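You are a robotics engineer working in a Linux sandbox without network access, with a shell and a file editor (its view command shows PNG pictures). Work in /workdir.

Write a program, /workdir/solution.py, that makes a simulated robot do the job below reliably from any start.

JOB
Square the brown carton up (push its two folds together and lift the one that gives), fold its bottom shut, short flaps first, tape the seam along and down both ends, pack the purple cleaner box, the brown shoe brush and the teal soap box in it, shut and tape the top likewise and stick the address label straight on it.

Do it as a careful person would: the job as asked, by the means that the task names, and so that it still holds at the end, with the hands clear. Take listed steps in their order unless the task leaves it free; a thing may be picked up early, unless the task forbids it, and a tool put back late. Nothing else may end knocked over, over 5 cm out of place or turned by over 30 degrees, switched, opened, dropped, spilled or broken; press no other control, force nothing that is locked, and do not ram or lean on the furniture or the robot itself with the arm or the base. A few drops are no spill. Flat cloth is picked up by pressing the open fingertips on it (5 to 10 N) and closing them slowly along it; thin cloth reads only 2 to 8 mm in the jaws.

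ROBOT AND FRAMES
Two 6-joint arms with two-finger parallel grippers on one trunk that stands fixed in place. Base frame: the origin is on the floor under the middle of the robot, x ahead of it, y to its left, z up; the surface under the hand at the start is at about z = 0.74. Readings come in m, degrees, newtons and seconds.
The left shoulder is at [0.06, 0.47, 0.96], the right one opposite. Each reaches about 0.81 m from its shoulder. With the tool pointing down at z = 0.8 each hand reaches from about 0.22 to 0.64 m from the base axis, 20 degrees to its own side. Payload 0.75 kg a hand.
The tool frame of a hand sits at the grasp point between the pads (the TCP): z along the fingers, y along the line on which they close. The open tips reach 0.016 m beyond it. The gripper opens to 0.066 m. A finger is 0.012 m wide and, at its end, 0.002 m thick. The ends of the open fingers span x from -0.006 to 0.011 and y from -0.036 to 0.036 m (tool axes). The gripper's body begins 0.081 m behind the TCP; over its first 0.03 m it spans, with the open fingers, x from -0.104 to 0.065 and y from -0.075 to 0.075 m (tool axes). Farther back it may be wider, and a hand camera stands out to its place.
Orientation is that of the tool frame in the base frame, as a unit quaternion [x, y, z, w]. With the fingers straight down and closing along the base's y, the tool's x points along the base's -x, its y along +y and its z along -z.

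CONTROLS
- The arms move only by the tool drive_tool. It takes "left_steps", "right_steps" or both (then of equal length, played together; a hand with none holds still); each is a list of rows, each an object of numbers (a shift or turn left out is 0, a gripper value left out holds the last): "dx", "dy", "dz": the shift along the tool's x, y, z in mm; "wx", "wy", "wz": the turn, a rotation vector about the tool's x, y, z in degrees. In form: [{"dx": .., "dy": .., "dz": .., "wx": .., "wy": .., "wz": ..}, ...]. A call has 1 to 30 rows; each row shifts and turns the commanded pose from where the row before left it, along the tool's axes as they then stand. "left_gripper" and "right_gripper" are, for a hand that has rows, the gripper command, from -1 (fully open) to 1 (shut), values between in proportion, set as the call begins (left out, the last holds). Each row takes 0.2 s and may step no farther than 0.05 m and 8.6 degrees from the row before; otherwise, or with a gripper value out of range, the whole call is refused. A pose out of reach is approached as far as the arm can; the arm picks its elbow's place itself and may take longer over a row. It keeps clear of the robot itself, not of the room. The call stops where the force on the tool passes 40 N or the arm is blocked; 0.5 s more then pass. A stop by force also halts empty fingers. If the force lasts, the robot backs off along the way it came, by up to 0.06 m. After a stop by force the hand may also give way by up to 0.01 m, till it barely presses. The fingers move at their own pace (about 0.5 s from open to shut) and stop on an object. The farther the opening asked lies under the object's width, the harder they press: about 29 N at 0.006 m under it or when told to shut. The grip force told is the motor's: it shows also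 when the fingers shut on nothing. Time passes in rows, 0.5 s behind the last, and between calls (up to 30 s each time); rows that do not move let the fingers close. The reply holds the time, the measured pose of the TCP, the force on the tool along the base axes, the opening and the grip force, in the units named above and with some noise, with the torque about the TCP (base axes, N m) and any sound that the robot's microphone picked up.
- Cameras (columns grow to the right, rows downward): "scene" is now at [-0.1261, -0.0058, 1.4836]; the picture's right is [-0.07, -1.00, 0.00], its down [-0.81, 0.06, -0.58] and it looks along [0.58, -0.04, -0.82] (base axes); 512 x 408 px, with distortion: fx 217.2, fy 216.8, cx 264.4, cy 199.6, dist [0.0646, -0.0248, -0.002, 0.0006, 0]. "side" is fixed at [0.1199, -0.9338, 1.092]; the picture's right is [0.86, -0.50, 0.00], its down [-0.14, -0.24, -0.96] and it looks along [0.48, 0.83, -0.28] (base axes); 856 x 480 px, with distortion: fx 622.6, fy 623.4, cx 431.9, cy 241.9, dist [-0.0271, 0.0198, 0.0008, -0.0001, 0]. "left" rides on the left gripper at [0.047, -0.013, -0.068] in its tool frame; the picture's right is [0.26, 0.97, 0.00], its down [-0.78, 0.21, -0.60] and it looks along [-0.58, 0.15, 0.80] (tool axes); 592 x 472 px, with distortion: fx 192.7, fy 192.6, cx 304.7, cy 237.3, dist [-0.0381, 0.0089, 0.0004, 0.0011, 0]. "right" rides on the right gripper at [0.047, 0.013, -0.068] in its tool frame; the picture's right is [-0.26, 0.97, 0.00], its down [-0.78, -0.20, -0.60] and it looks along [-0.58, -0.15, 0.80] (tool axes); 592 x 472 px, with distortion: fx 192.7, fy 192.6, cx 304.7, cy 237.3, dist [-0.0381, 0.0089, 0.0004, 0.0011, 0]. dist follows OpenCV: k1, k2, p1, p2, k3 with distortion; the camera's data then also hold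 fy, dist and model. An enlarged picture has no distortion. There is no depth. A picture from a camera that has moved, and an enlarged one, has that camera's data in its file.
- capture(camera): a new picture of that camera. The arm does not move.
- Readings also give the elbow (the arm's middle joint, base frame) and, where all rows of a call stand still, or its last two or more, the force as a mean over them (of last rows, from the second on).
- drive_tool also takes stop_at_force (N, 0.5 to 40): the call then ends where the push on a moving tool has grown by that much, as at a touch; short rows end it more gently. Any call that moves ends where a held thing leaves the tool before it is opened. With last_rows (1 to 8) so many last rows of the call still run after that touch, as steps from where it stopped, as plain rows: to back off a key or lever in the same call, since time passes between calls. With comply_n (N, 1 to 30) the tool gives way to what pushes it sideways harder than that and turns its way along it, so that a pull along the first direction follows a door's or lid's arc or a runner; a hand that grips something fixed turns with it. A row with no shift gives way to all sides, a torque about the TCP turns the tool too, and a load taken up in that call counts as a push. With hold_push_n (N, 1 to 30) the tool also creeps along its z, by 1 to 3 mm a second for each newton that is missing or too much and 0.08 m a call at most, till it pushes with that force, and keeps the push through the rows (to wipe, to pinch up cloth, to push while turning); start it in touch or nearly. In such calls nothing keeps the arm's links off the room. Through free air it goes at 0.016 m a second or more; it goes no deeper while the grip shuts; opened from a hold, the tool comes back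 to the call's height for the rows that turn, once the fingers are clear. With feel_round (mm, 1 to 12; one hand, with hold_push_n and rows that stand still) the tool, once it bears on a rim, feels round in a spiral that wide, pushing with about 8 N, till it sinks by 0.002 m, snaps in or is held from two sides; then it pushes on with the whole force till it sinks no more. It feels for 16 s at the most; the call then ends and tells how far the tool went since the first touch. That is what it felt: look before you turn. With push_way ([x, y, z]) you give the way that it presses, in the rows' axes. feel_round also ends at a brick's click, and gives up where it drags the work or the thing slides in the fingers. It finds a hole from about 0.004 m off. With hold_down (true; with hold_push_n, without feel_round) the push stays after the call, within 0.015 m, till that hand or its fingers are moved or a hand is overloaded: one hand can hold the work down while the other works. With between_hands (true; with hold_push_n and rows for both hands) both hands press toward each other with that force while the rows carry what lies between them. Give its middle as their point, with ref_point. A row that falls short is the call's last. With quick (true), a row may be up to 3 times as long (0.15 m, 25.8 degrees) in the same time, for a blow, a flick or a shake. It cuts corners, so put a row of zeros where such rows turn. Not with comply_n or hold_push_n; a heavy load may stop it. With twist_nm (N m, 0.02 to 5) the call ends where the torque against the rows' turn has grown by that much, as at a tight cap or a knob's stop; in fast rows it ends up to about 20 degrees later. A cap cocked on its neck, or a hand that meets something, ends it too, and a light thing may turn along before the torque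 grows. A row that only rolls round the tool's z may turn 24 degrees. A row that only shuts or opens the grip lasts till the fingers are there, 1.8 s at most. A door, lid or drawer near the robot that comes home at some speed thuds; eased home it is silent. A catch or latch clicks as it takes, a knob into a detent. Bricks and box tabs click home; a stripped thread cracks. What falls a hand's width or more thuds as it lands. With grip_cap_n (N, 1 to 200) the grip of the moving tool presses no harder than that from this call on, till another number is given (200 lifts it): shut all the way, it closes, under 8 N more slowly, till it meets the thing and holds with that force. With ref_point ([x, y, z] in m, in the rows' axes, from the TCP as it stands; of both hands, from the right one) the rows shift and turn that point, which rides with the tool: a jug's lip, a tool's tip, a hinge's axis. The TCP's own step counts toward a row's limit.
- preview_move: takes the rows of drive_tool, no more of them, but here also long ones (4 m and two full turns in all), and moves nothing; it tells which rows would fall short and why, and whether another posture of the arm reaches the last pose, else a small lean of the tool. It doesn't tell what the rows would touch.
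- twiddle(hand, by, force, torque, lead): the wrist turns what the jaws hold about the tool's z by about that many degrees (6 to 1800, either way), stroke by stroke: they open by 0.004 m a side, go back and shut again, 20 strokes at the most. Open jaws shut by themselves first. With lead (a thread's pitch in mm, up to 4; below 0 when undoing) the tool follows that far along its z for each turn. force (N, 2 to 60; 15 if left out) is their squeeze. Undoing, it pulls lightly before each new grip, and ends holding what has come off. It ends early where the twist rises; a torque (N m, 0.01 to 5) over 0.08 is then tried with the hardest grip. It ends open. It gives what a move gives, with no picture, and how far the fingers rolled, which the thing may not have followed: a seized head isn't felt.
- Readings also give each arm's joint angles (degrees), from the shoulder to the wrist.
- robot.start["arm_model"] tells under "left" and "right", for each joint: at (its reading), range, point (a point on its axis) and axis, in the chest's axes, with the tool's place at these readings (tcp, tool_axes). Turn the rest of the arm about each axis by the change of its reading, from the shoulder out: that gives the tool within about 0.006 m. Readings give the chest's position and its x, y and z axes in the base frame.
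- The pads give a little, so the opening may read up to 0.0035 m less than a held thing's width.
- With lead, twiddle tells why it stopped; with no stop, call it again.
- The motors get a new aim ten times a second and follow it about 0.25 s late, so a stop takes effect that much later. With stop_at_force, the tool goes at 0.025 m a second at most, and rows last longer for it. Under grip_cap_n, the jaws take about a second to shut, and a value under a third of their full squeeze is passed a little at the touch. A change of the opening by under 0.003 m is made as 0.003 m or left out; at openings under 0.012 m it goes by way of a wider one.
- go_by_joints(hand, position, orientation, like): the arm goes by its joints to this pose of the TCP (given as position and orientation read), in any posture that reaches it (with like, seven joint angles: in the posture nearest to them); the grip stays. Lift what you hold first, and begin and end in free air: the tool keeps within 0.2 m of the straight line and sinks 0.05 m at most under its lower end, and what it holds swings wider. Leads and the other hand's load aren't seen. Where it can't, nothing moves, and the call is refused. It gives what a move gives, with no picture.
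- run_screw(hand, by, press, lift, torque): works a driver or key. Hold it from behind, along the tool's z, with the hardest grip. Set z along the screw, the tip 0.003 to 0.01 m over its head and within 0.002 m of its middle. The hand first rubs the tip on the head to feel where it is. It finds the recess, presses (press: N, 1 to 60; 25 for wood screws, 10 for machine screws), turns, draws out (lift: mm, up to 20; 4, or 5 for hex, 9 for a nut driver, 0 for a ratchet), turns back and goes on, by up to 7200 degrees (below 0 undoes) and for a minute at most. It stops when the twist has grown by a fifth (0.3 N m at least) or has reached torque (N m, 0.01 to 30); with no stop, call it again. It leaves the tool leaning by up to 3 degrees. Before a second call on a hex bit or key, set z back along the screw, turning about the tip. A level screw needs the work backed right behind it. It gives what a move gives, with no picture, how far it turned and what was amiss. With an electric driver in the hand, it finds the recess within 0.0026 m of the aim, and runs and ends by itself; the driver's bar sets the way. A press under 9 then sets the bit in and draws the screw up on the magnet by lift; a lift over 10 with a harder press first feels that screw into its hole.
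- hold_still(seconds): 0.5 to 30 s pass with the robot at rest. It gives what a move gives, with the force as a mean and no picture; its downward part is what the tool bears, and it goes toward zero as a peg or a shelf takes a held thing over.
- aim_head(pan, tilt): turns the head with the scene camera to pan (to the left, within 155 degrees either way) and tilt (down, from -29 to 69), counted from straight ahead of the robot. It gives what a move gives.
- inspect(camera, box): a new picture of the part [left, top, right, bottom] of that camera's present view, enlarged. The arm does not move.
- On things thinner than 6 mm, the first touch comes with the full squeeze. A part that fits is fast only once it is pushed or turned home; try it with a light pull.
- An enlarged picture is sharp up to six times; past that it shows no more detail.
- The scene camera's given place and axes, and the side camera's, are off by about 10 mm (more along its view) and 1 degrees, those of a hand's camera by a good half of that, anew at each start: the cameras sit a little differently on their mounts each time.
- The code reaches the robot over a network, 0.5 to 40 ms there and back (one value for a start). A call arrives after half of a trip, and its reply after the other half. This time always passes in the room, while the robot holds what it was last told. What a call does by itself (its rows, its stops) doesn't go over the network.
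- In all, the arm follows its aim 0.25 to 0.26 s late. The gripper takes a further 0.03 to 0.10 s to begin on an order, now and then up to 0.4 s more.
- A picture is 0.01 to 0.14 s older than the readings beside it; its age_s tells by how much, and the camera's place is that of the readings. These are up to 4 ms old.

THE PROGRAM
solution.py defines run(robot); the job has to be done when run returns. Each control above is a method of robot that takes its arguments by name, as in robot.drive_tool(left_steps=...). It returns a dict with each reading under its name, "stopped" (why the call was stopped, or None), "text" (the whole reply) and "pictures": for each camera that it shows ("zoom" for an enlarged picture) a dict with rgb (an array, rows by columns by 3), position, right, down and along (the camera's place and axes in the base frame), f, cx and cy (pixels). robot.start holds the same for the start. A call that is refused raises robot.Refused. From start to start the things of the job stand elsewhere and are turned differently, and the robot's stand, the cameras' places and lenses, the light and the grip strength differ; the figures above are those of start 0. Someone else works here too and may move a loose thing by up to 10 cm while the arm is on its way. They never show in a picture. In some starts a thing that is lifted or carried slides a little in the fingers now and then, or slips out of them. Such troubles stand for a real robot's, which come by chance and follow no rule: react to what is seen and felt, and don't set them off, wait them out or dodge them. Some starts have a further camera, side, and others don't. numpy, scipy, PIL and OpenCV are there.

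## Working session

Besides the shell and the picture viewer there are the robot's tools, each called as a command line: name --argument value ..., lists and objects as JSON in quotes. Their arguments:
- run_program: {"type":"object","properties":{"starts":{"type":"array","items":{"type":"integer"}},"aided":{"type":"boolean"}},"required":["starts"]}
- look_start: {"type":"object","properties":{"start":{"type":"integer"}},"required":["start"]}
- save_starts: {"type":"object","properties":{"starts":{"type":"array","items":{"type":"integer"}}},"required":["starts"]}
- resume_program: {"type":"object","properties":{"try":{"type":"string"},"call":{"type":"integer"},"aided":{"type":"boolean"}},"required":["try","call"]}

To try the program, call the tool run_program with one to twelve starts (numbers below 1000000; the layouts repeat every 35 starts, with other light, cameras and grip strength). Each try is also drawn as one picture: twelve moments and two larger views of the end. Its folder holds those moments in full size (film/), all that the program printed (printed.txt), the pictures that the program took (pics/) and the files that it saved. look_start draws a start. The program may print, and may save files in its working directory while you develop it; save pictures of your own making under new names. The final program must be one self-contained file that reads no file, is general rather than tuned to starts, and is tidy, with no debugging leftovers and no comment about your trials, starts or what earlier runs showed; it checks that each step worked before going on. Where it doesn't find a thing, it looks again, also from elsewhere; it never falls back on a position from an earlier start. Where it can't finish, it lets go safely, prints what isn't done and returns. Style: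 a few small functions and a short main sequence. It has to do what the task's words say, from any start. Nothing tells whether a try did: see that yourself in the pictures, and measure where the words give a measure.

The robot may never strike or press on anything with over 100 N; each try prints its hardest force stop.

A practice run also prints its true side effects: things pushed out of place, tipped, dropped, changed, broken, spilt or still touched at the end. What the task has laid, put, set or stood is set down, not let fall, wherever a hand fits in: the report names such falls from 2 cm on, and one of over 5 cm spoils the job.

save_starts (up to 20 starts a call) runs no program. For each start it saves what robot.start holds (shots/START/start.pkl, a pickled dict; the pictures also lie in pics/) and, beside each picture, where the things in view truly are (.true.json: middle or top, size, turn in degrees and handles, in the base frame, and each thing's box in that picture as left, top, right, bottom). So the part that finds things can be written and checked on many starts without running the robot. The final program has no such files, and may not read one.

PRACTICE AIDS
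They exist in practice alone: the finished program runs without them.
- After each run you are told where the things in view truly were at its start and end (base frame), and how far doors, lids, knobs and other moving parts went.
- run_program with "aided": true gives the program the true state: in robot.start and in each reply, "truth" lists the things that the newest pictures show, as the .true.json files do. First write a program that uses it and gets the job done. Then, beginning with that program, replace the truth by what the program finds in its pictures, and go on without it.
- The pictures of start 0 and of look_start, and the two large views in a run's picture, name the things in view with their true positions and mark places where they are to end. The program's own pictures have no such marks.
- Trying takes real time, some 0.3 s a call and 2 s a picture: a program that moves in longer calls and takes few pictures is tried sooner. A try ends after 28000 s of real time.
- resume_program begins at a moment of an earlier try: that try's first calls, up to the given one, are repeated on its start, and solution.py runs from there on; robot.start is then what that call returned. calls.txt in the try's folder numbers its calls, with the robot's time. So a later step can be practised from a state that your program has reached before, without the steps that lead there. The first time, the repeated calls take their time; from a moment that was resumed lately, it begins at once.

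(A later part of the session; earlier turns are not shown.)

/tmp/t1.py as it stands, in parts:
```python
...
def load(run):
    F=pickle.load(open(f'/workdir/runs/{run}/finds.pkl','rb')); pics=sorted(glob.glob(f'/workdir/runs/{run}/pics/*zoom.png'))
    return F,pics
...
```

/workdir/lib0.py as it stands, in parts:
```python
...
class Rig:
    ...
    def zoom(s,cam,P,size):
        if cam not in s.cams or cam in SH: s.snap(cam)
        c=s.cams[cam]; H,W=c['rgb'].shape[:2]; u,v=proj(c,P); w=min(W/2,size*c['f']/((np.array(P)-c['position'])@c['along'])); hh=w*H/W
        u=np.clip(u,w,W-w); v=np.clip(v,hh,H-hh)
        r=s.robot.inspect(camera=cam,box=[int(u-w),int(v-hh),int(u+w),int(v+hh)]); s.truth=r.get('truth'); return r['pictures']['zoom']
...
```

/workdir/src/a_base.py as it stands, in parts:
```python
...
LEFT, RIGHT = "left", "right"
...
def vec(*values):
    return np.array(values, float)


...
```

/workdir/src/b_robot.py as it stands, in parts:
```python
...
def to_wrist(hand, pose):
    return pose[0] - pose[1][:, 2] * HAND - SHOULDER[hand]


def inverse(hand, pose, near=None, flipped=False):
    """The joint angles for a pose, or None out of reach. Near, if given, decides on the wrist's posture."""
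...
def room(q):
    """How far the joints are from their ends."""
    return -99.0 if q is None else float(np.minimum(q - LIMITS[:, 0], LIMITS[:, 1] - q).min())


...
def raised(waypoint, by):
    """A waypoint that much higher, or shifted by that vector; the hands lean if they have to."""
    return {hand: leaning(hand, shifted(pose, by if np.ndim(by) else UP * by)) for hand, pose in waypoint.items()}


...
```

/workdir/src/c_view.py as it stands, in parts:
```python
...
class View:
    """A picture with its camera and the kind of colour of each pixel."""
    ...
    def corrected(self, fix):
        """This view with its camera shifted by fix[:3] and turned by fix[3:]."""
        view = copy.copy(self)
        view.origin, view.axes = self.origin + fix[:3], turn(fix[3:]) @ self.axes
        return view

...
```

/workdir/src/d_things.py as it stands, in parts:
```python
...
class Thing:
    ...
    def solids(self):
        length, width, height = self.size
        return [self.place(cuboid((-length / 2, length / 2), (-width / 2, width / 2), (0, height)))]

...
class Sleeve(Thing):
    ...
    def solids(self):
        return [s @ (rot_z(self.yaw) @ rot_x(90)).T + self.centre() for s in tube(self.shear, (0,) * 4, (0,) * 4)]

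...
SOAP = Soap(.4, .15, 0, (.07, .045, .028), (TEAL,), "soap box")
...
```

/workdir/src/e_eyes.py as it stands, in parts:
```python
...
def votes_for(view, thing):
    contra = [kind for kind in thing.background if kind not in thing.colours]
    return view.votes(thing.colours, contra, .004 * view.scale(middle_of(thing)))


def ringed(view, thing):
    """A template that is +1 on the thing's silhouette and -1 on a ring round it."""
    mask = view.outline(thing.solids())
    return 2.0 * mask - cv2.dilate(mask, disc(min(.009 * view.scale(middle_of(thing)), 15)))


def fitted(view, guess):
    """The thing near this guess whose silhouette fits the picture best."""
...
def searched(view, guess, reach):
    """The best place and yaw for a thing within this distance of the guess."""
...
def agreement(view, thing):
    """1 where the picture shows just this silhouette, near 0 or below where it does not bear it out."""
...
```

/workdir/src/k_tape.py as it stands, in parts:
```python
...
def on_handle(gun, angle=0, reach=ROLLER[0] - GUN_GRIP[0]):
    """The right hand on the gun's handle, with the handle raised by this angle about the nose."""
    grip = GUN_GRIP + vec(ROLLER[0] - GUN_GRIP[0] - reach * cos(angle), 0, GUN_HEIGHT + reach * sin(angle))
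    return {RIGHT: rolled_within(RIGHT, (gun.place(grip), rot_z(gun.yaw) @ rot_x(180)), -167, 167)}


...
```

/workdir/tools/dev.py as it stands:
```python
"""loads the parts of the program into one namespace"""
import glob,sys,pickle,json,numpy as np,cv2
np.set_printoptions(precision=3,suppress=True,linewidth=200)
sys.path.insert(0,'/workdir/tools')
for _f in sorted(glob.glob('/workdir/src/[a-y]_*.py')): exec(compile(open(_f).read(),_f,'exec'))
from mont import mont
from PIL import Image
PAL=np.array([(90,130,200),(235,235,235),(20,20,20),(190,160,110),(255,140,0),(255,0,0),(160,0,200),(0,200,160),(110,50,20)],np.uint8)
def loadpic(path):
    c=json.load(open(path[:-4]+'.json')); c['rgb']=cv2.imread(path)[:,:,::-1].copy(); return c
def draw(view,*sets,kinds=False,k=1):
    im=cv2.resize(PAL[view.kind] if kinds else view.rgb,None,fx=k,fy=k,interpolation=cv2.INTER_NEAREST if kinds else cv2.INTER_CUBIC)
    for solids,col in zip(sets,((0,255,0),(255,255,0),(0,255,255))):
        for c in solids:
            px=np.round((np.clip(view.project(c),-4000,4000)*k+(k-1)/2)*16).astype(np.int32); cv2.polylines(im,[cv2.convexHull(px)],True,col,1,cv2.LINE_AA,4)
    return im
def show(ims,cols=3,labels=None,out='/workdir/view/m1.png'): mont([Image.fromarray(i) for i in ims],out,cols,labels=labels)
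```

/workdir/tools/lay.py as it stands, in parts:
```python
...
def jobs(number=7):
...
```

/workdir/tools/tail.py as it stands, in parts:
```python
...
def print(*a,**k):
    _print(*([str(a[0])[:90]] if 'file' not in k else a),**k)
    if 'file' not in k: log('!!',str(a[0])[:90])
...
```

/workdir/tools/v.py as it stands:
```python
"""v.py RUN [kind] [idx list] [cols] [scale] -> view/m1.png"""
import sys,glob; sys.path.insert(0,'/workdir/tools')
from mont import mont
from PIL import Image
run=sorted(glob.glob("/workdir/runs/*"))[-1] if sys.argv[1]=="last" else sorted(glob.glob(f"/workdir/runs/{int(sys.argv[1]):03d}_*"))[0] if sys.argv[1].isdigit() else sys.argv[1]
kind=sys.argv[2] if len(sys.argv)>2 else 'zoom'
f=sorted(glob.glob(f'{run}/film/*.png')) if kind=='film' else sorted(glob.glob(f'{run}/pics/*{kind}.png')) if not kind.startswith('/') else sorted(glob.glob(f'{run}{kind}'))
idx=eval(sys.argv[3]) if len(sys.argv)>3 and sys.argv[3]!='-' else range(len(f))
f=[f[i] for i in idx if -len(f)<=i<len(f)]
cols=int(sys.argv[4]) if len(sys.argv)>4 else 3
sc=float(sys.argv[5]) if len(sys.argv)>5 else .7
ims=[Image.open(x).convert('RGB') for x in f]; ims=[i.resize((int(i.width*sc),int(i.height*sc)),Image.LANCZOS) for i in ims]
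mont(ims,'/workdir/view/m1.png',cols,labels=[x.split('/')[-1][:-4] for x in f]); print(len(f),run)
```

resume_program --try "runs/105_start2147" --call 327

```text
start 2147: the program ran to its end; ended at 438 s after 6 calls; force stops 0; side effects: pk carton back bottom is still touched; pk gun is still touched; picture: runs/107_start2147/film.png
truly, at the start (base frame, m): purple cleaner box middle [0.339, 0.135, 0.761], turned -111.0 degrees; brown carton inside top [0.448, -0.095, 0.818], turned -90.0 degrees; brown shoe brush middle [0.431, 0.13, 0.756], turned -93.0 degrees; teal soap box middle [0.503, 0.12, 0.754], turned -95.0 degrees; address label middle [0.586, 0.13, 0.815], turned -90.0 degrees; brown carton back bottom flap middle [0.404, -0.245, 0.751], turned to 0.0 degrees (shut 90.0, open 0.0); brown carton front bottom flap middle [0.404, -0.095, 0.742], turned to 0.0 degrees (shut 90.0, open 0.0); brown carton left bottom flap middle [0.408, -0.06, 0.748], turned to 0.0 degrees (shut 90.0, open 0.0); brown carton back wall middle [0.488, -0.245, 0.751], turned to 178.0 degrees (shut 90.0, open 0.0); brown carton left wall middle [0.488, -0.06, 0.748], turned to 2.0 degrees (shut 90.0, open 0.0); brown carton back top flap middle [0.572, -0.245, 0.751], turned to 0.0 degrees (shut 90.0, open 0.0); brown carton front top flap middle [0.572, -0.095, 0.742], turned to 0.0 degrees (shut 90.0, open 0.0); brown carton left top flap middle [0.568, -0.06, 0.748], turned to 0.0 degrees (shut 90.0, open 0.0); red tape gun middle [0.497, -0.476, 0.769], turned 10.0 degrees; label feeder middle [0.624, 0.13, 0.777], turned -90.0 degrees
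truly, at the end (base frame, m): brown carton middle [0.383, -0.122, 0.861], turned -13.0 degrees; purple cleaner box middle [0.388, 0.275, 0.761], turned 2.0 degrees; brown carton inside top [0.401, -0.047, 0.901], turned -13.0 degrees; brown shoe brush middle [0.547, 0.271, 0.756], turned 0.0 degrees; teal soap box middle [0.327, 0.61, 0.754], turned -89.0 degrees; address label middle [0.586, 0.13, 0.815], turned -90.0 degrees; brown carton back bottom flap middle [0.416, -0.01, 0.906], turned to 90.5 degrees (shut 90.0, open 0.0); brown carton back wall middle [0.424, 0.027, 0.861], turned to 92.5 degrees (shut 90.0, open 0.0); red tape gun middle [0.544, -0.453, 0.913], turned 12.0 degrees; brown carton right bottom flap middle [0.476, -0.063, 0.899], turned to 96.2 degrees (shut 90.0, open 0.0); brown carton left bottom flap middle [0.331, -0.032, 0.899], turned to 95.4 degrees (shut 90.0, open 0.0); brown carton front bottom flap middle [0.392, -0.084, 0.907], turned to 90.0 degrees (shut 90.0, open 0.0); brown carton back top flap middle [0.423, 0.021, 0.777], turned to 8.6 degrees (shut 90.0, open 0.0); brown carton right wall middle [0.512, -0.073, 0.861], turned to 87.5 degrees (shut 90.0, open 0.0); brown carton left wall middle [0.295, -0.022, 0.861], turned to 87.5 degrees (shut 90.0, open 0.0); brown carton right top flap middle [0.512, -0.074, 0.781], turned to -0.0 degrees (shut 90.0, open 0.0)
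truly, parts that move: brown carton back bottom flap turns from 90 (shut) to 0 (open) degrees: 0 at the start, 0 to 90.5 on the way, 90.5 at the end; brown carton front bottom flap turns from 90 (shut) to 0 (open) degrees: 0 at the start, 0 to 90 on the way, 90 at the end; brown carton left bottom flap turns from 90 (shut) to 0 (open) degrees: 0 at the start, 0 to 95.4 on the way, 95.4 at the end; brown carton back wall turns from 90 (shut) to 0 (open) degrees: 178 at the start, 92.5 to 178 on the way, 92.5 at the end; brown carton left wall turns from 90 (shut) to 0 (open) degrees: 2 at the start, 2 to 87.5 on the way, 87.5 at the end; brown carton back top flap turns from 90 (shut) to 0 (open) degrees: 0 at the start, 0 to 8.6 on the way, 8.6 at the end; brown carton front top flap turns from 90 (shut) to 0 (open) degrees: 0 at the start, 0 to 0 on the way, 0 at the end; brown carton left top flap turns from 90 (shut) to 0 (open) degrees: 0 at the start, 0 to 0 on the way, -0 at the end
```

```bash
cd /workdir; cat runs/107_start2147/log.txt | head -8 | cut -c1-160
```

```text
state from /workdir/runs/105_start2147/states.pkl 4 0.20476999999999992
G start 427.6 w21.7 f29.1 [ 380. -218. 1240.] None
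     gun cap2 sag48 skew0 roller[0.142 0.033 0.137] 
 166  434.6 drop:8               d30 R[-15 -36  62] w22 F17 
 167  438.3 drop:8               d16 R[ 4  6 -3] w22 F17 
G 0 438.3 w21.7 f29.1 [ 492. -487.  950.] None
END 169 438.3 -
```

```bash
cd /workdir/tools; cat lay.py | head -20 | cut -c1-160; cat > /tmp/x.py <<'E'
from dev import *
from lay import jobs
np.set_printoptions(precision=0,suppress=True,linewidth=200)
J=jobs(); J=list(J.values()) if isinstance(J,dict) else list(J)
G=[(j[1] if isinstance(j,tuple) else j).gun for j in J]
print(np.percentile([[g.x*1000,g.y*1000,g.yaw] for g in G],[0,25,50,75,100],axis=0))
for v in((0,0,.07),(0,.07,.18),(-.04,.07,.18),(-.06,.07,.2),(-.08,.06,.22)):
    s=[1000*np.linalg.norm(to_wrist(RIGHT,raised(on_handle(g,40),vec(*v))[RIGHT])) for g in G]; r=[room(inverse(RIGHT,raised(on_handle(g,40),vec(*v))[RIGHT])) for g in G]
    print(v,np.percentile(s,[0,25,50,75,90,100]),np.percentile(r,[0,10,50]))
E
PYTHONPATH=.:$PYTHONPATH python /tmp/x.py; grep -n "^def leaning" -A14 ../src/b_robot.py; grep -n "^def rolled_within" -A10 ../src/b_robot.py;  grep -n "^def raised" -A4 ../src/*.py
```

```text
"""job states before turn_over, one for each layout that was run"""
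from dev import *
import types
def unpack_state(o):
    if isinstance(o,tuple) and len(o)==3 and isinstance(o[0],str) and o[0]=='T': return globals()[o[1]](**o[2])
    if isinstance(o,dict): return {k:unpack_state(v) for k,v in o.items()}
    return o
def jobs(number=7):
    out={}
    for d in sorted(glob.glob('/workdir/runs/08[56]_*')+glob.glob('/workdir/runs/09[3-9]_*')):
        try: x=[k for k in pickle.load(open(d+'/states.pkl','rb')) if k['number']==number][0]
        except (IndexError,FileNotFoundError): continue
        job=Job.__new__(Job); vars(job).update(unpack_state(x['job']))
        job.eyes=types.SimpleNamespace(clutter=x['eyes'][3] if len(x['eyes'])>3 else job.clutter-UP*.04); out[int(d.split('start')[1])%35]=job
    return dict(sorted(out.items()))
[[ 420. -630.   -8.]
 [ 437. -554.    5.]
 [ 455. -504.   10.]
 [ 493. -438.   13.]
 [ 577. -370.   23.]]
(0, 0, 0.07) [413. 431. 447. 483. 501. 560.] [ 8.  8. 15.]
(0, 0.07, 0.18) [482. 488. 512. 539. 551. 586.] [-3. -2.  8.]
(-0.04, 0.07, 0.18) [452. 457. 481. 507. 519. 572.] [-4. -4.  8.]
(-0.06, 0.07, 0.2) [452. 457. 479. 504. 515. 566.] [-5. -4.  8.]
(-0.08, 0.06, 0.22) [452. 458. 479. 502. 513. 561.] [-5. -3. 10.]
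77:def leaning(hand, pose, span=.588):
78-    """The pose, with the wrist leant toward the shoulder about the fingertips as far as the reach calls for."""
79-    tip = pose[0] + pose[1] @ FINGERTIP
80-    for _ in range(50):
81-        d = to_wrist(hand, pose)
82-        if np.linalg.norm(d) < span:
83-            break
84-        pose = by_tip(tip, turn(unit(np.cross(pose[1][:, 2], d))) @ pose[1])
85-    return pose
86-
87-
88-def rolled_within(hand, pose, least, most):
89-    """The pose, turned about the fingers no more than it takes to keep the last joint between these angles."""
90-    q, middle = inverse(hand, pose), (least + most) / 2
91-    return pose if q is None else forward(hand, np.r_[q[:5], np.clip(middle + wrap(q[5] - middle), least, most)])
88:def rolled_within(hand, pose, least, most):
89-    """The pose, turned about the fingers no more than it takes to keep the last joint between these angles."""
90-    q, middle = inverse(hand, pose), (least + most) / 2
91-    return pose if q is None else forward(hand, np.r_[q[:5], np.clip(middle + wrap(q[5] - middle), least, most)])
92-
93-
94-def raised(waypoint, by):
95-    """A waypoint that much higher, or shifted by that vector; the hands lean if they have to."""
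96-    return {hand: leaning(hand, shifted(pose, by if np.ndim(by) else UP * by)) for hand, pose in waypoint.items()}
97-
98-
../src/b_robot.py:94:def raised(waypoint, by):
../src/b_robot.py-95-    """A waypoint that much higher, or shifted by that vector; the hands lean if they have to."""
../src/b_robot.py-96-    return {hand: leaning(hand, shifted(pose, by if np.ndim(by) else UP * by)) for hand, pose in waypoint.items()}
../src/b_robot.py-97-
../src/b_robot.py-98-
```

```bash
cd /workdir/tools; grep -h "find pic" ../runs/105_start2141/log.txt | head -8 | cut -c1-120; grep -h "^fix" ../runs/105_*/log.txt | cut -c1-190; cat ../src/f_calibrate.py; python v.py /workdir/runs/105_start2141 zoom "[25,57]" 2 1
```

```text
     find pic21 survey:11 label (0.619 0.079 1) 0.1s
     find pic22 survey:12 cleaner box (0.424 0.076 90) 0.1s
     find pic23 survey:12 shoe brush (0.491 0.112 -91) 0.1s
     find pic47 survey:11 label (0.603 0.071 -0) 0.1s
     find pic48 survey:12 cleaner box (0.412 0.070 89) 0.1s
     find pic49 survey:12 shoe brush (0.477 0.103 -91) 0.1s
     find pic52 survey:12 soap box (0.438 0.426 -91) 0.9s
     find pic54 find_gun:1 tape gun (0.555 -0.499 24) 0.1s
fix [-4.655  2.987 -2.101  0.401 -0.046 -1.187] [ 1.038  0.28  -0.423 -0.203 -2.425 -1.609] [-1.168 -0.884  0.544  1.067  0.533  5.665] [ 0.052  0.016 -0.075] edge 0.24200000000000008
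fix [12.414  0.672 -3.628 -0.487 -0.516  1.193] [-1.821 -0.957  0.931  2.388  0.76   4.446] [ 0.07  -0.286 -0.606  2.075 -1.434 -0.943] [ 0.05   0.01  -0.061] edge 0.24800000000000008
fix [-2.501  4.235  2.656 -0.25   0.767  0.938] [ 1.267  0.88  -0.123 -2.887 -0.293 -2.993] [ 0.347  0.359 -0.276 -1.316  0.454 -0.398] [ 0.039  0.01  -0.067] edge 0.23600000000000007
fix [ 7.498 -1.058 -7.974  0.128  0.094  0.529] [-0.91  -0.117  0.02   1.878 -0.666  4.529] [ 0.918  0.33  -0.561 -1.321 -2.588  0.674] [ 0.044  0.009 -0.067] edge 0.24800000000000008
fix [10.119  1.94  -6.339  0.144  0.875  1.354] [-0.888  0.368 -0.143  0.241  3.314  2.457] [-0.759 -0.55   0.742  3.699 -1.061  2.799] [ 0.047  0.02  -0.067] edge 0.23900000000000007
fix [14.887  4.994  3.747  1.323  0.313 -0.563] [ 0.834  0.516 -0.751 -3.148 -0.675 -0.708] [ 0.281 -0.063 -0.237  0.574 -2.788  3.998] [ 0.042  0.007 -0.06 ] edge 0.29900000000000015
fix [-2.671 -1.021  0.513 -0.01  -0.165  0.14 ] [-0.046  0.418 -0.232 -0.118 -1.224 -3.634] [ 0.302 -0.295  0.162 -0.814 -0.924  0.577] [ 0.044  0.011 -0.072] edge 0.3290000000000002
fix [ 10.326  -8.365 -15.565   0.092   0.573  -1.972] [-0.049  0.474 -0.094  3.288 -2.028  4.714] [ 0.33  -0.358  0.526 -2.926  1.22   2.059] [ 0.047  0.012 -0.072] edge 0.28400000000000014
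fix [-3.639 -9.975 -6.095  0.067 -0.335  0.267] [-0.701  0.255 -0.509  0.976  0.515 -0.051] [ 1.876  0.348 -0.285 -3.043 -2.801 -3.808] [ 0.043  0.015 -0.064] edge 0.29300000000000015
fix [ 11.627  -4.271 -10.026  -0.52   -0.759   0.292] [-0.16  -0.043  0.333 -0.603  1.327 -2.274] [ 0.558 -0.092 -0.17  -0.079 -0.502 -2.82 ] [ 0.039  0.015 -0.067] edge 0.29000000000000015
fix [12.017  2.256 -5.324  0.328 -0.947 -0.149] [-0.147  0.573 -0.524 -1.048 -0.254 -1.459] [-1.293 -0.126 -0.273  3.969 -0.903  1.596] [ 0.048  0.011 -0.067] edge 0.29300000000000015
fix [12.817 -3.32  -5.238  0.029 -0.391  0.611] [-0.41   0.174  0.028 -0.026  0.114  2.627] [ 0.689  0.087 -0.024 -0.347 -2.827  1.139] [ 0.049  0.018 -0.063] edge 0.24500000000000008


# ------------------------------------------------------------------ calibration

SHOWN = [   # fingertip x, y, z and the tool's azimuth, tilt and roll for the left hand; the right one mirrors it
    (.27, .20, .93, -120, 85, -45), (.36, .09, .90, -100, 55, 0), (.28, .09, .91, -100, 30, 75),
    (.24, .15, 1.04, 180, 15, -45), (.39, .21, .90, 140, 30, 150), (.40, .15, .90, 180, 20, -165),
    (.26, .10, 1.03, -150, 20, -150), (.30, .22, .91, -70, 40, -105), (.25, .20, 1.0, -10, 85, 150)]
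SPREAD = np.r_[.007, .007, .01, 1, 1, 1, (1, 1, 1, 2.5, 1.5, 3.5) * 2]    # of the camera's and the joints' errors


def shown_pose(hand, x, y, z, azimuth, tilt, roll):
    toward = heading(SIDE[hand] * azimuth)[0]
    return by_tip(vec(x, SIDE[hand] * y, z), frame(tilted(toward, tilt), -toward) @ rot_z(SIDE[hand] * roll))


def errors_from(sightings):
    """The errors of the head camera and of the joints that best explain where the fingertips were seen."""
    def misses(x):
        errors = x * SPREAD
        offsets, result = {LEFT: errors[6:12], RIGHT: errors[12:]}, []
        for hand, joints, tip, pixel, view in sightings:
            p, R = forward(hand, joints + offsets[hand])
            result.append((view.corrected(errors[:6]).project(p + R @ tip) - pixel) / view.scale(p) / .001)
        return np.concatenate(result)

    x = np.zeros(len(SPREAD))
    for softness in (20, 5, 2, 2):
        weights = np.repeat(1 / np.sqrt(1 + (misses(x).reshape(-1, 2) ** 2).sum(1) / softness ** 2), 2)
        x = least_squares(lambda x: np.r_[misses(x) * weights, x], x, method="lm", max_nfev=80).x
    return x * SPREAD


def calibrate_mount(eyes, hand):
    """Finds how a hand's camera sits, from where it sees the fingertips."""
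    view, (p, R) = eyes.from_hand(hand), eyes.rig.pose(hand)
    tips = fingertips(view, (p, R), .015)
    if len(tips) == 2:
        def misses(by):
            return np.concatenate([view.project(p + R @ (tip - by)) - pixel for tip, pixel in tips] + [by / .005])

        eyes.mount[hand] = shifted(eyes.mount[hand], least_squares(misses, np.zeros(3)).x)


def calibrate(rig, eyes):
    """Shows the open fingertips to the head camera in some postures and corrects the camera and the arms."""
    sightings = []
    for place in SHOWN:
        rig.swing({hand: shown_pose(hand, *place) for hand in SIDE})
        for hand, arm in rig.arms.items():
            view = eyes.look(rig.pose(hand)[0], .12)
            sightings += [(hand, arm.reading(rig.reply), tip, pixel, view)
                          for tip, pixel in fingertips(view, rig.pose(hand), .035)]
    if len(sightings) < 12:
        raise Failed("the fingertips are not to be seen")
    errors = errors_from(sightings)
    eyes.fix = errors[:6]
    for arm, offset in zip(rig.arms.values(), (errors[6:12], errors[12:])):
        arm.joints, arm.offset = arm.joints + offset - arm.offset, offset
2 /workdir/runs/105_start2141
```

View /workdir/view/m1.png

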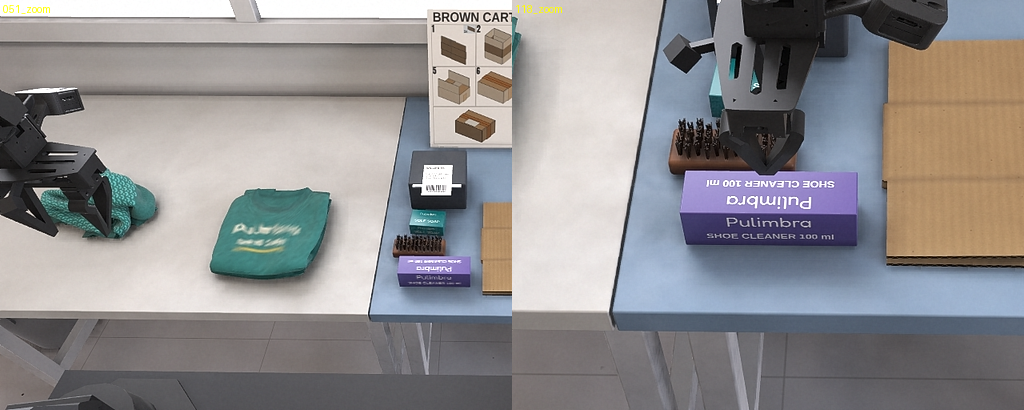

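```bash
cd /workdir; sed -n 1,131p src/e_eyes.py; grep -n "^class Thing" -A75 src/d_things.py | cut -d- -f2- | grep -v "^$" | head -90
```

```text
# ------------------------------------------------------------------ finding things

FINGER = {side: np.array([(x, side * y, z) for z, xs, ys in ((.016, (-.0013, .0087), (0,)),
                                                             (-.014, (-.012, .0137), (.002, .014)))
                          for x in xs for y in ys]) + vec(0, side * OPEN / 2, 0) for side in (1, -1)}


def middle_of(thing):
    corners = np.vstack(thing.solids())
    return (corners.min(0) + corners.max(0)) / 2


def votes_for(view, thing):
    contra = [kind for kind in thing.background if kind not in thing.colours]
    return view.votes(thing.colours, contra, .004 * view.scale(middle_of(thing)))


def ringed(view, thing):
    """A template that is +1 on the thing's silhouette and -1 on a ring round it."""
    mask = view.outline(thing.solids())
    return 2.0 * mask - cv2.dilate(mask, disc(min(.009 * view.scale(middle_of(thing)), 15)))


def fitted(view, guess):
    """The thing near this guess whose silhouette fits the picture best."""
    votes, names = votes_for(view, guess), ("x", "y", "yaw") + guess.loose
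    start = vec(*(getattr(guess, name) for name in names))

    def thing(values):
        return replace(guess, **dict(zip(names, values.tolist())))

    def score(values):
        return view.score(votes, thing(values).solids()) - 3 * np.abs(values - start)[3:].sum()

    return thing(climb(score, start, (.006, .006, 3) + (8,) * len(guess.loose)))


def searched(view, guess, reach):
    """The best place and yaw for a thing within this distance of the guess."""
    votes, middle, found = votes_for(view, guess), middle_of(guess), []
    for yaw in guess.yaws:
        thing = replace(guess, yaw=yaw)
        shift, score = best_shift(votes, ringed(view, thing), min(reach * view.scale(middle), 400))
        found.append((score, thing.moved(view.on_level(view.project(middle) + shift, middle[2]) - middle)))
    best = [fitted(view, thing) for _, thing in sorted(found, key=lambda item: -item[0])[:2]]
    return max(best, key=lambda thing: agreement(view, thing))


def agreement(view, thing):
    """1 where the picture shows just this silhouette, near 0 or below where it does not bear it out."""
    votes, template = votes_for(view, thing), ringed(view, thing)
    pixels = view.project(np.vstack(thing.solids()))
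    inside, ring = votes[template > 0], votes[template < 0]
    if (pixels < 0).any() or (pixels > view.size).any() or not len(ring) or (inside > 0).mean() < .3:
        return -1.0
    return 1 - 4 * (inside < 0).sum() / (inside != 0).sum() - 1.5 * (ring > 0).mean()


def fingertips(view, pose, reach):
    """Those of the two open fingertips that show clearly: each one's place in the tool's frame, and its pixel."""
    votes = np.where(view.kind == DARK, 1, -1).astype(np.float32)
    tips = {side: FINGER[side][:2].mean(0) for side in FINGER}
    scale, templates = view.scale(pose[0]), {}
    for side, tip in tips.items():
        window = np.zeros(view.kind.shape, np.uint8)
        cv2.circle(window, np.int32(view.project(pose[0] + pose[1] @ tip)).tolist(), int(.015 * scale), 1, -1)
        templates[side] = window * (2.0 * view.outline([FINGER[side] @ pose[1].T + pose[0]]) - 1)
    rough, _ = best_shift(votes, sum(templates.values()), reach * scale)
    found = []
    for side, template in templates.items():
        shift, score = best_shift(votes, np.roll(template, rough[::-1].astype(int), (0, 1)), .007 * scale)
        if score > .8 * np.abs(template).sum():
            found.append((tips[side], view.project(pose[0] + pose[1] @ tips[side]) + rough + shift))
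    return found


def mount_of(reply, hand):
    """The pose of a hand's camera in the tool's frame."""
    view, R = View(reply["pictures"][hand]), Rotation.from_quat(reply[f"{hand}_orientation"]).as_matrix()
    return R.T @ (view.origin - reply[f"{hand}_position"]), R.T @ view.axes


class Eyes:
    """The head camera, held still, and the cameras on the hands."""

    def __init__(self, rig):
        self.rig, self.robot, self.fix = rig, rig.robot, np.zeros(6)
        self.clutter = np.zeros((0, 3))     # the points of the table that other things cover
        self.mount = {hand: mount_of(rig.robot.start, hand) for hand in SIDE}
        self.robot.aim_head(pan=0, tilt=52)
        self.whole = View(self.robot.capture(camera="scene")["pictures"]["scene"])

    def look(self, point, radius):
        """An enlarged picture of the surroundings of a point."""
        whole = self.whole
        half = whole.size * min(.5, radius * whole.scale(point) / whole.size[0])
        middle = np.clip(whole.project(point), half, whole.size - half)
        reply = self.robot.inspect(camera="scene", box=np.r_[middle - half, middle + half].astype(int).tolist())
        view = View(reply["pictures"]["zoom"], whole.white).corrected(self.fix)
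        cluttered = view.outline(self.clutter[:, None] + cuboid((-.008, .008), (-.008, .008), (0,)))
        view.kind[(cluttered > 0) & (view.kind == TEAL)] = DARK         # cloth is not to be taken for the soap box
        return view

    def from_hand(self, hand):
        view, (p, R) = View(self.robot.capture(camera=hand)["pictures"][hand], self.whole.white), self.rig.pose(hand)
        view.origin, view.axes = p + R @ self.mount[hand][0], R @ self.mount[hand][1]
        return view

    def views(self, thing):
        """Pictures that may show a thing: a close one, a wide one, and what the hands see."""
        radius = np.ptp(np.vstack(thing.solids()), axis=0).max() * .65 + .11
        yield self.look(middle_of(thing), radius)
        yield self.look(middle_of(thing), .55)
        for hand in SIDE:
            yield self.from_hand(hand)

    def find(self, guess, reach=.3):
        """The thing as it is now; it is looked for where it was, then all round, then from the hands."""
        for number, view in enumerate(self.views(guess)):
            thing, ways = fitted(view, guess), guess.ways()
            if agreement(view, thing) < (.7 if len(ways) == 1 else .9):
                thing = max(thing, *(searched(view, way, reach) for way in ways), key=lambda t: agreement(view, t))
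            if agreement(view, thing) > .45:
                closer = next(self.views(thing)) if number else view
                again = fitted(closer, thing)
                return again if agreement(closer, again) > .45 else thing
        raise Failed(f"the {guess.name} is not to be seen")


11:class Thing:
    """Something on the table: the middle of its footprint, its yaw, its size and its colours."""
    x: float
    y: float
    yaw: float
    size: tuple = (0, 0, 0)
    colours: tuple = ()
    name: str = ""
    yaws = range(-90, 90, 15)               # the ways it may be turned
    background = (MAT, PALE, CARD)          # colours that it is seen against
    loose = ()                              # what else about it can change
    def at(self, along=0.0, across=0.0, z=TABLE):
        u, w = heading(self.yaw)
        return vec(self.x, self.y, z) + u * along + w * across
    def place(self, points):
        return points @ rot_z(self.yaw).T + self.at()
    def moved(self, by):
        return replace(self, x=self.x + by[0], y=self.y + by[1])
    def ways(self):
        """The ways that it may come to rest."""
        return [self]
    def is_at(self, other, distance, angle):
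        return math.hypot(self.x - other.x, self.y - other.y) < distance and abs(self.yaw - other.yaw) < angle
    def toward(self, other, part):
        return replace(self.moved((other.at() - self.at()) * part), yaw=self.yaw + (other.yaw - self.yaw) * part)
    def solids(self):
        length, width, height = self.size
        return [self.place(cuboid((-length / 2, length / 2), (-width / 2, width / 2), (0, height)))]
    def points(self):
        """Points all over the block that it takes up."""
        sides = [np.linspace(-side / 2, side / 2, 2 + int(side / .012)) for side in self.size]
        return self.place(cuboid(*sides) + UP * self.size[2] / 2)
    def distance(self, points):
        """How far the nearest of these points is from its footprint; below 0 inside."""
        out = np.abs((points - self.at()) @ rot_z(self.yaw))[:, :2] - vec(*self.size[:2]) / 2
        return (np.linalg.norm(np.maximum(out, 0), axis=1) + np.minimum(out.max(1), 0)).min(initial=1.0)
def tube(shear, upper, lower):
    """The carton's walls and flaps round its middle, z along its opening. Flaps: near, far, left, right."""
    u, across = vec(1, 0, 0), vec(cos(shear), sin(shear), 0)
    end_out, side_out = vec(sin(shear), -cos(shear), 0), vec(0, 1, 0)
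    walls = [(-u * HALF_LENGTH, across * HALF_WIDTH, -end_out, SHORT_HINGE),
             (u * HALF_LENGTH, across * HALF_WIDTH, end_out, SHORT_HINGE),
             (across * HALF_WIDTH, u * HALF_LENGTH, side_out, LONG_HINGE),
             (-across * HALF_WIDTH, u * HALF_LENGTH, -side_out, LONG_HINGE)]
    half, solids = CARD_THICKNESS / 2, []
    for (inner, span, out, hinge), *angles in zip(walls, upper, lower):
        middle = inner + out * half
        solids.append(middle + CORNERS @ [span, out * half, UP * hinge])
        for end, angle in zip((UP, -UP), angles):
            way, normal = end * cos(angle) - out * sin(angle), end * sin(angle) + out * cos(angle)
            flap = CORNERS @ [span * .985, normal * half, way * FLAP / 2]
            solids.append(middle + end * hinge + way * FLAP / 2 + flap)
    return solids
@dataclass(frozen=True)
class Sleeve(Thing):
    """The carton lying on its front wall, placed by that wall; shear is 2 when flat and 90 when square."""
    colours: tuple = (CARD,)
    name: str = "carton"
    shear: float = 2.0
    yaws = range(-140, -39, 10)
    @property
    def loose(self):
```

```bash
cd /workdir/tools; cat dev.py | head -40 | cut -c1-170; grep -n "^CLEANER\|^BRUSH\|^SOAP\|^HUES" -A1 ../src/*.py | cut -c1-170; grep -n "^class View" -A42 ../src/c_view.py | cut -d- -f2- | grep -v "^$" | head -48
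```

```text
"""loads the parts of the program into one namespace"""
import glob,sys,pickle,json,numpy as np,cv2
np.set_printoptions(precision=3,suppress=True,linewidth=200)
sys.path.insert(0,'/workdir/tools')
for _f in sorted(glob.glob('/workdir/src/[a-y]_*.py')): exec(compile(open(_f).read(),_f,'exec'))
from mont import mont
from PIL import Image
PAL=np.array([(90,130,200),(235,235,235),(20,20,20),(190,160,110),(255,140,0),(255,0,0),(160,0,200),(0,200,160),(110,50,20)],np.uint8)
def loadpic(path):
    c=json.load(open(path[:-4]+'.json')); c['rgb']=cv2.imread(path)[:,:,::-1].copy(); return c
def draw(view,*sets,kinds=False,k=1):
    im=cv2.resize(PAL[view.kind] if kinds else view.rgb,None,fx=k,fy=k,interpolation=cv2.INTER_NEAREST if kinds else cv2.INTER_CUBIC)
    for solids,col in zip(sets,((0,255,0),(255,255,0),(0,255,255))):
        for c in solids:
            px=np.round((np.clip(view.project(c),-4000,4000)*k+(k-1)/2)*16).astype(np.int32); cv2.polylines(im,[cv2.convexHull(px)],True,col,1,cv2.LINE_AA,4)
    return im
def show(ims,cols=3,labels=None,out='/workdir/view/m1.png'): mont([Image.fromarray(i) for i in ims],out,cols,labels=labels)
../src/c_view.py:6:HUES = {MAT: (-.15, .155), PALE: (0, .02), CARD: (.195, -.305), TAPE: (.42, -.72), RED: (1.0, -.05),
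../src/c_view.py-7-        PURPLE: (.07, .36), TEAL: (-.46, .05), WOOD: (.31, -.13)}    # log(red/green), log(blue/green)
--
../src/d_things.py:197:CLEANER = Thing(.4, .15, 0, (.135, .042, .042), (PURPLE,), "cleaner box")
../src/d_things.py:198:BRUSH = Brush(.4, .15, 0, (.104, .04, .033), (WOOD,), "shoe brush")
../src/d_things.py:199:SOAP = Soap(.4, .15, 0, (.07, .045, .028), (TEAL,), "soap box")
../src/d_things.py-200-
24:class View:
    """A picture with its camera and the kind of colour of each pixel."""
    def __init__(self, picture, white=vec(220, 220, 220)):
        self.rgb = picture["rgb"]
        self.origin = vec(*picture["position"])
        self.axes = np.column_stack([picture[k] for k in ("right", "down", "along")])
        self.focal = vec(picture["f"], picture.get("fy", picture["f"]))
        self.centre = vec(picture["cx"], picture["cy"])
        self.size = vec(*self.rgb.shape[1::-1])
        if picture.get("dist") is not None:
            K = np.array([[self.focal[0], 0, self.centre[0]], [0, self.focal[1], self.centre[1]], [0, 0, 1]])
            self.rgb = cv2.undistort(self.rgb, K, vec(*picture["dist"]))
        self.white = white_of(self.rgb, white)
        colour = (cv2.GaussianBlur(self.rgb.astype(np.float32), (0, 0), .9) + 2) / self.white
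        self.light = colour.mean(2)
        self.hue = np.log(colour[..., ::2] / colour[..., 1:2])
        away = [((self.hue - h) ** 2).sum(2) for h in HUES.values()]
        self.kind = np.array(list(HUES))[np.argmin(away, 0)]
        self.kind[(self.kind == WOOD) & (self.light > .45)] = CARD
        for kind, least in ((PALE, .52), (MAT, .34)):
            self.kind[(self.kind == kind) & (self.light < least)] = DARK
        self.kind[self.light < .08] = DARK
    def corrected(self, fix):
        """This view with its camera shifted by fix[:3] and turned by fix[3:]."""
        view = copy.copy(self)
        view.origin, view.axes = self.origin + fix[:3], turn(fix[3:]) @ self.axes
        return view
    def project(self, points):
        seen = (points - self.origin) @ self.axes
        return seen[..., :2] / np.maximum(seen[..., 2:], .005) * self.focal + self.centre
    def scale(self, point):
        """Pixels to the metre at this point."""
        return self.focal[0] / max((point - self.origin) @ self.axes[:, 2], .03)
    def on_level(self, pixel, z):
        ray = self.axes @ np.append((pixel - self.centre) / self.focal, 1)
        return self.origin + ray * (z - self.origin[2]) / ray[2]
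    def sample(self, image, points):
```

```bash
cd /workdir/tools; grep -n "^class Soap" -A16 ../src/d_things.py | cut -d- -f2- | grep -v "^$"; grep -n "    def votes" -A16 ../src/c_view.py | cut -d- -f2-| grep -v "^$"; cat > /tmp/x.py <<'E'
from dev import *
Z=sorted(glob.glob('/workdir/runs/105_start2141/pics/*zoom.png')); F=pickle.load(open('/workdir/runs/105_start2141/finds.pkl','rb'))
fix,white=F[0][3],F[0][4]; print(fix)
v=View(loadpic(Z[19]),white).corrected(fix)
t=searched(v,SOAP,.3); true=fitted(v,replace(SOAP,x=.555,y=.1,yaw=86)); print(t,agreement(v,t)); print(true,agreement(v,true))
votes=votes_for(v,SOAP)
for th in(t,true): print((votes*ringed(v,th)).sum(),(ringed(v,th)>0).sum())
a=draw(v,t.solids(),true.solids(),k=2); b=draw(v,t.solids(),true.solids(),kinds=True,k=2)
show([a[150:520,0:560],b[150:520,0:560]],2)
E
PYTHONPATH=.:$PYTHONPATH python /tmp/x.py
```

```text
192:class Soap(Thing):
    def ways(self):
        return [replace(self, size=size) for size in ((.07, .045, .028), (.045, .028, .07))]
CLEANER = Thing(.4, .15, 0, (.135, .042, .042), (PURPLE,), "cleaner box")
BRUSH = Brush(.4, .15, 0, (.104, .04, .033), (WOOD,), "shoe brush")
SOAP = Soap(.4, .15, 0, (.07, .045, .028), (TEAL,), "soap box")
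def hand_clearance(pose, width, points):
    """How far the nearest of these points is from the hand with this opening; below 0 inside."""
    x, y, z = ((points - pose[0]) @ pose[1]).T
    taper = np.clip((.016 - z) / .055, 0, 1)
    fingers = np.max([np.abs(x - .002) - .006 - .02 * taper, np.abs(y) - width / 2 - .002 - .023 * taper, z - .016], 0)
    rail = np.max([np.abs(x) - .03, np.abs(y) - .075, z + .081, -.11 - z], 0)
    cameras = np.max([x - .062, -.11 - x, np.abs(y) - .03, z + .072, -.145 - z], 0)
70:    def votes(self, pro, contra, fill=0):
        """+1 where the colour speaks for a thing, -1 where against it, 0 where it may be hidden."""
        yes = np.isin(self.kind, pro).astype(np.uint8)
        yes = cv2.morphologyEx(yes, cv2.MORPH_CLOSE, disc(fill)) if fill else yes
        return np.where(yes, 1, -1 * np.isin(self.kind, contra)).astype(np.float32)
    def outline(self, solids):
        """The silhouette of some convex solids, each given by its corners."""
        mask = np.zeros(self.kind.shape, np.uint8)
        for corners in solids:
            pixels = np.round(np.clip(self.project(corners), -4000, 4000) * 16).astype(np.int32)
            cv2.fillConvexPoly(mask, cv2.convexHull(pixels), 1, cv2.LINE_8, 4)
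        return mask
    def score(self, votes, solids):
        return cv2.sumElems(votes * self.outline(solids))[0]
[ 0.    -0.005  0.001  0.396 -0.654  0.749]
Soap(x=0.595037425393778, y=0.47220248411980414, yaw=-27.0, size=(0.07, 0.045, 0.028), colours=(7,), name='soap box') -0.2339331619537275
Soap(x=0.5583750000000001, y=0.0985, yaw=83.75, size=(0.07, 0.045, 0.028), colours=(7,), name='soap box') 0.6726076582066455
801.0 1303
1424.0 1250
```

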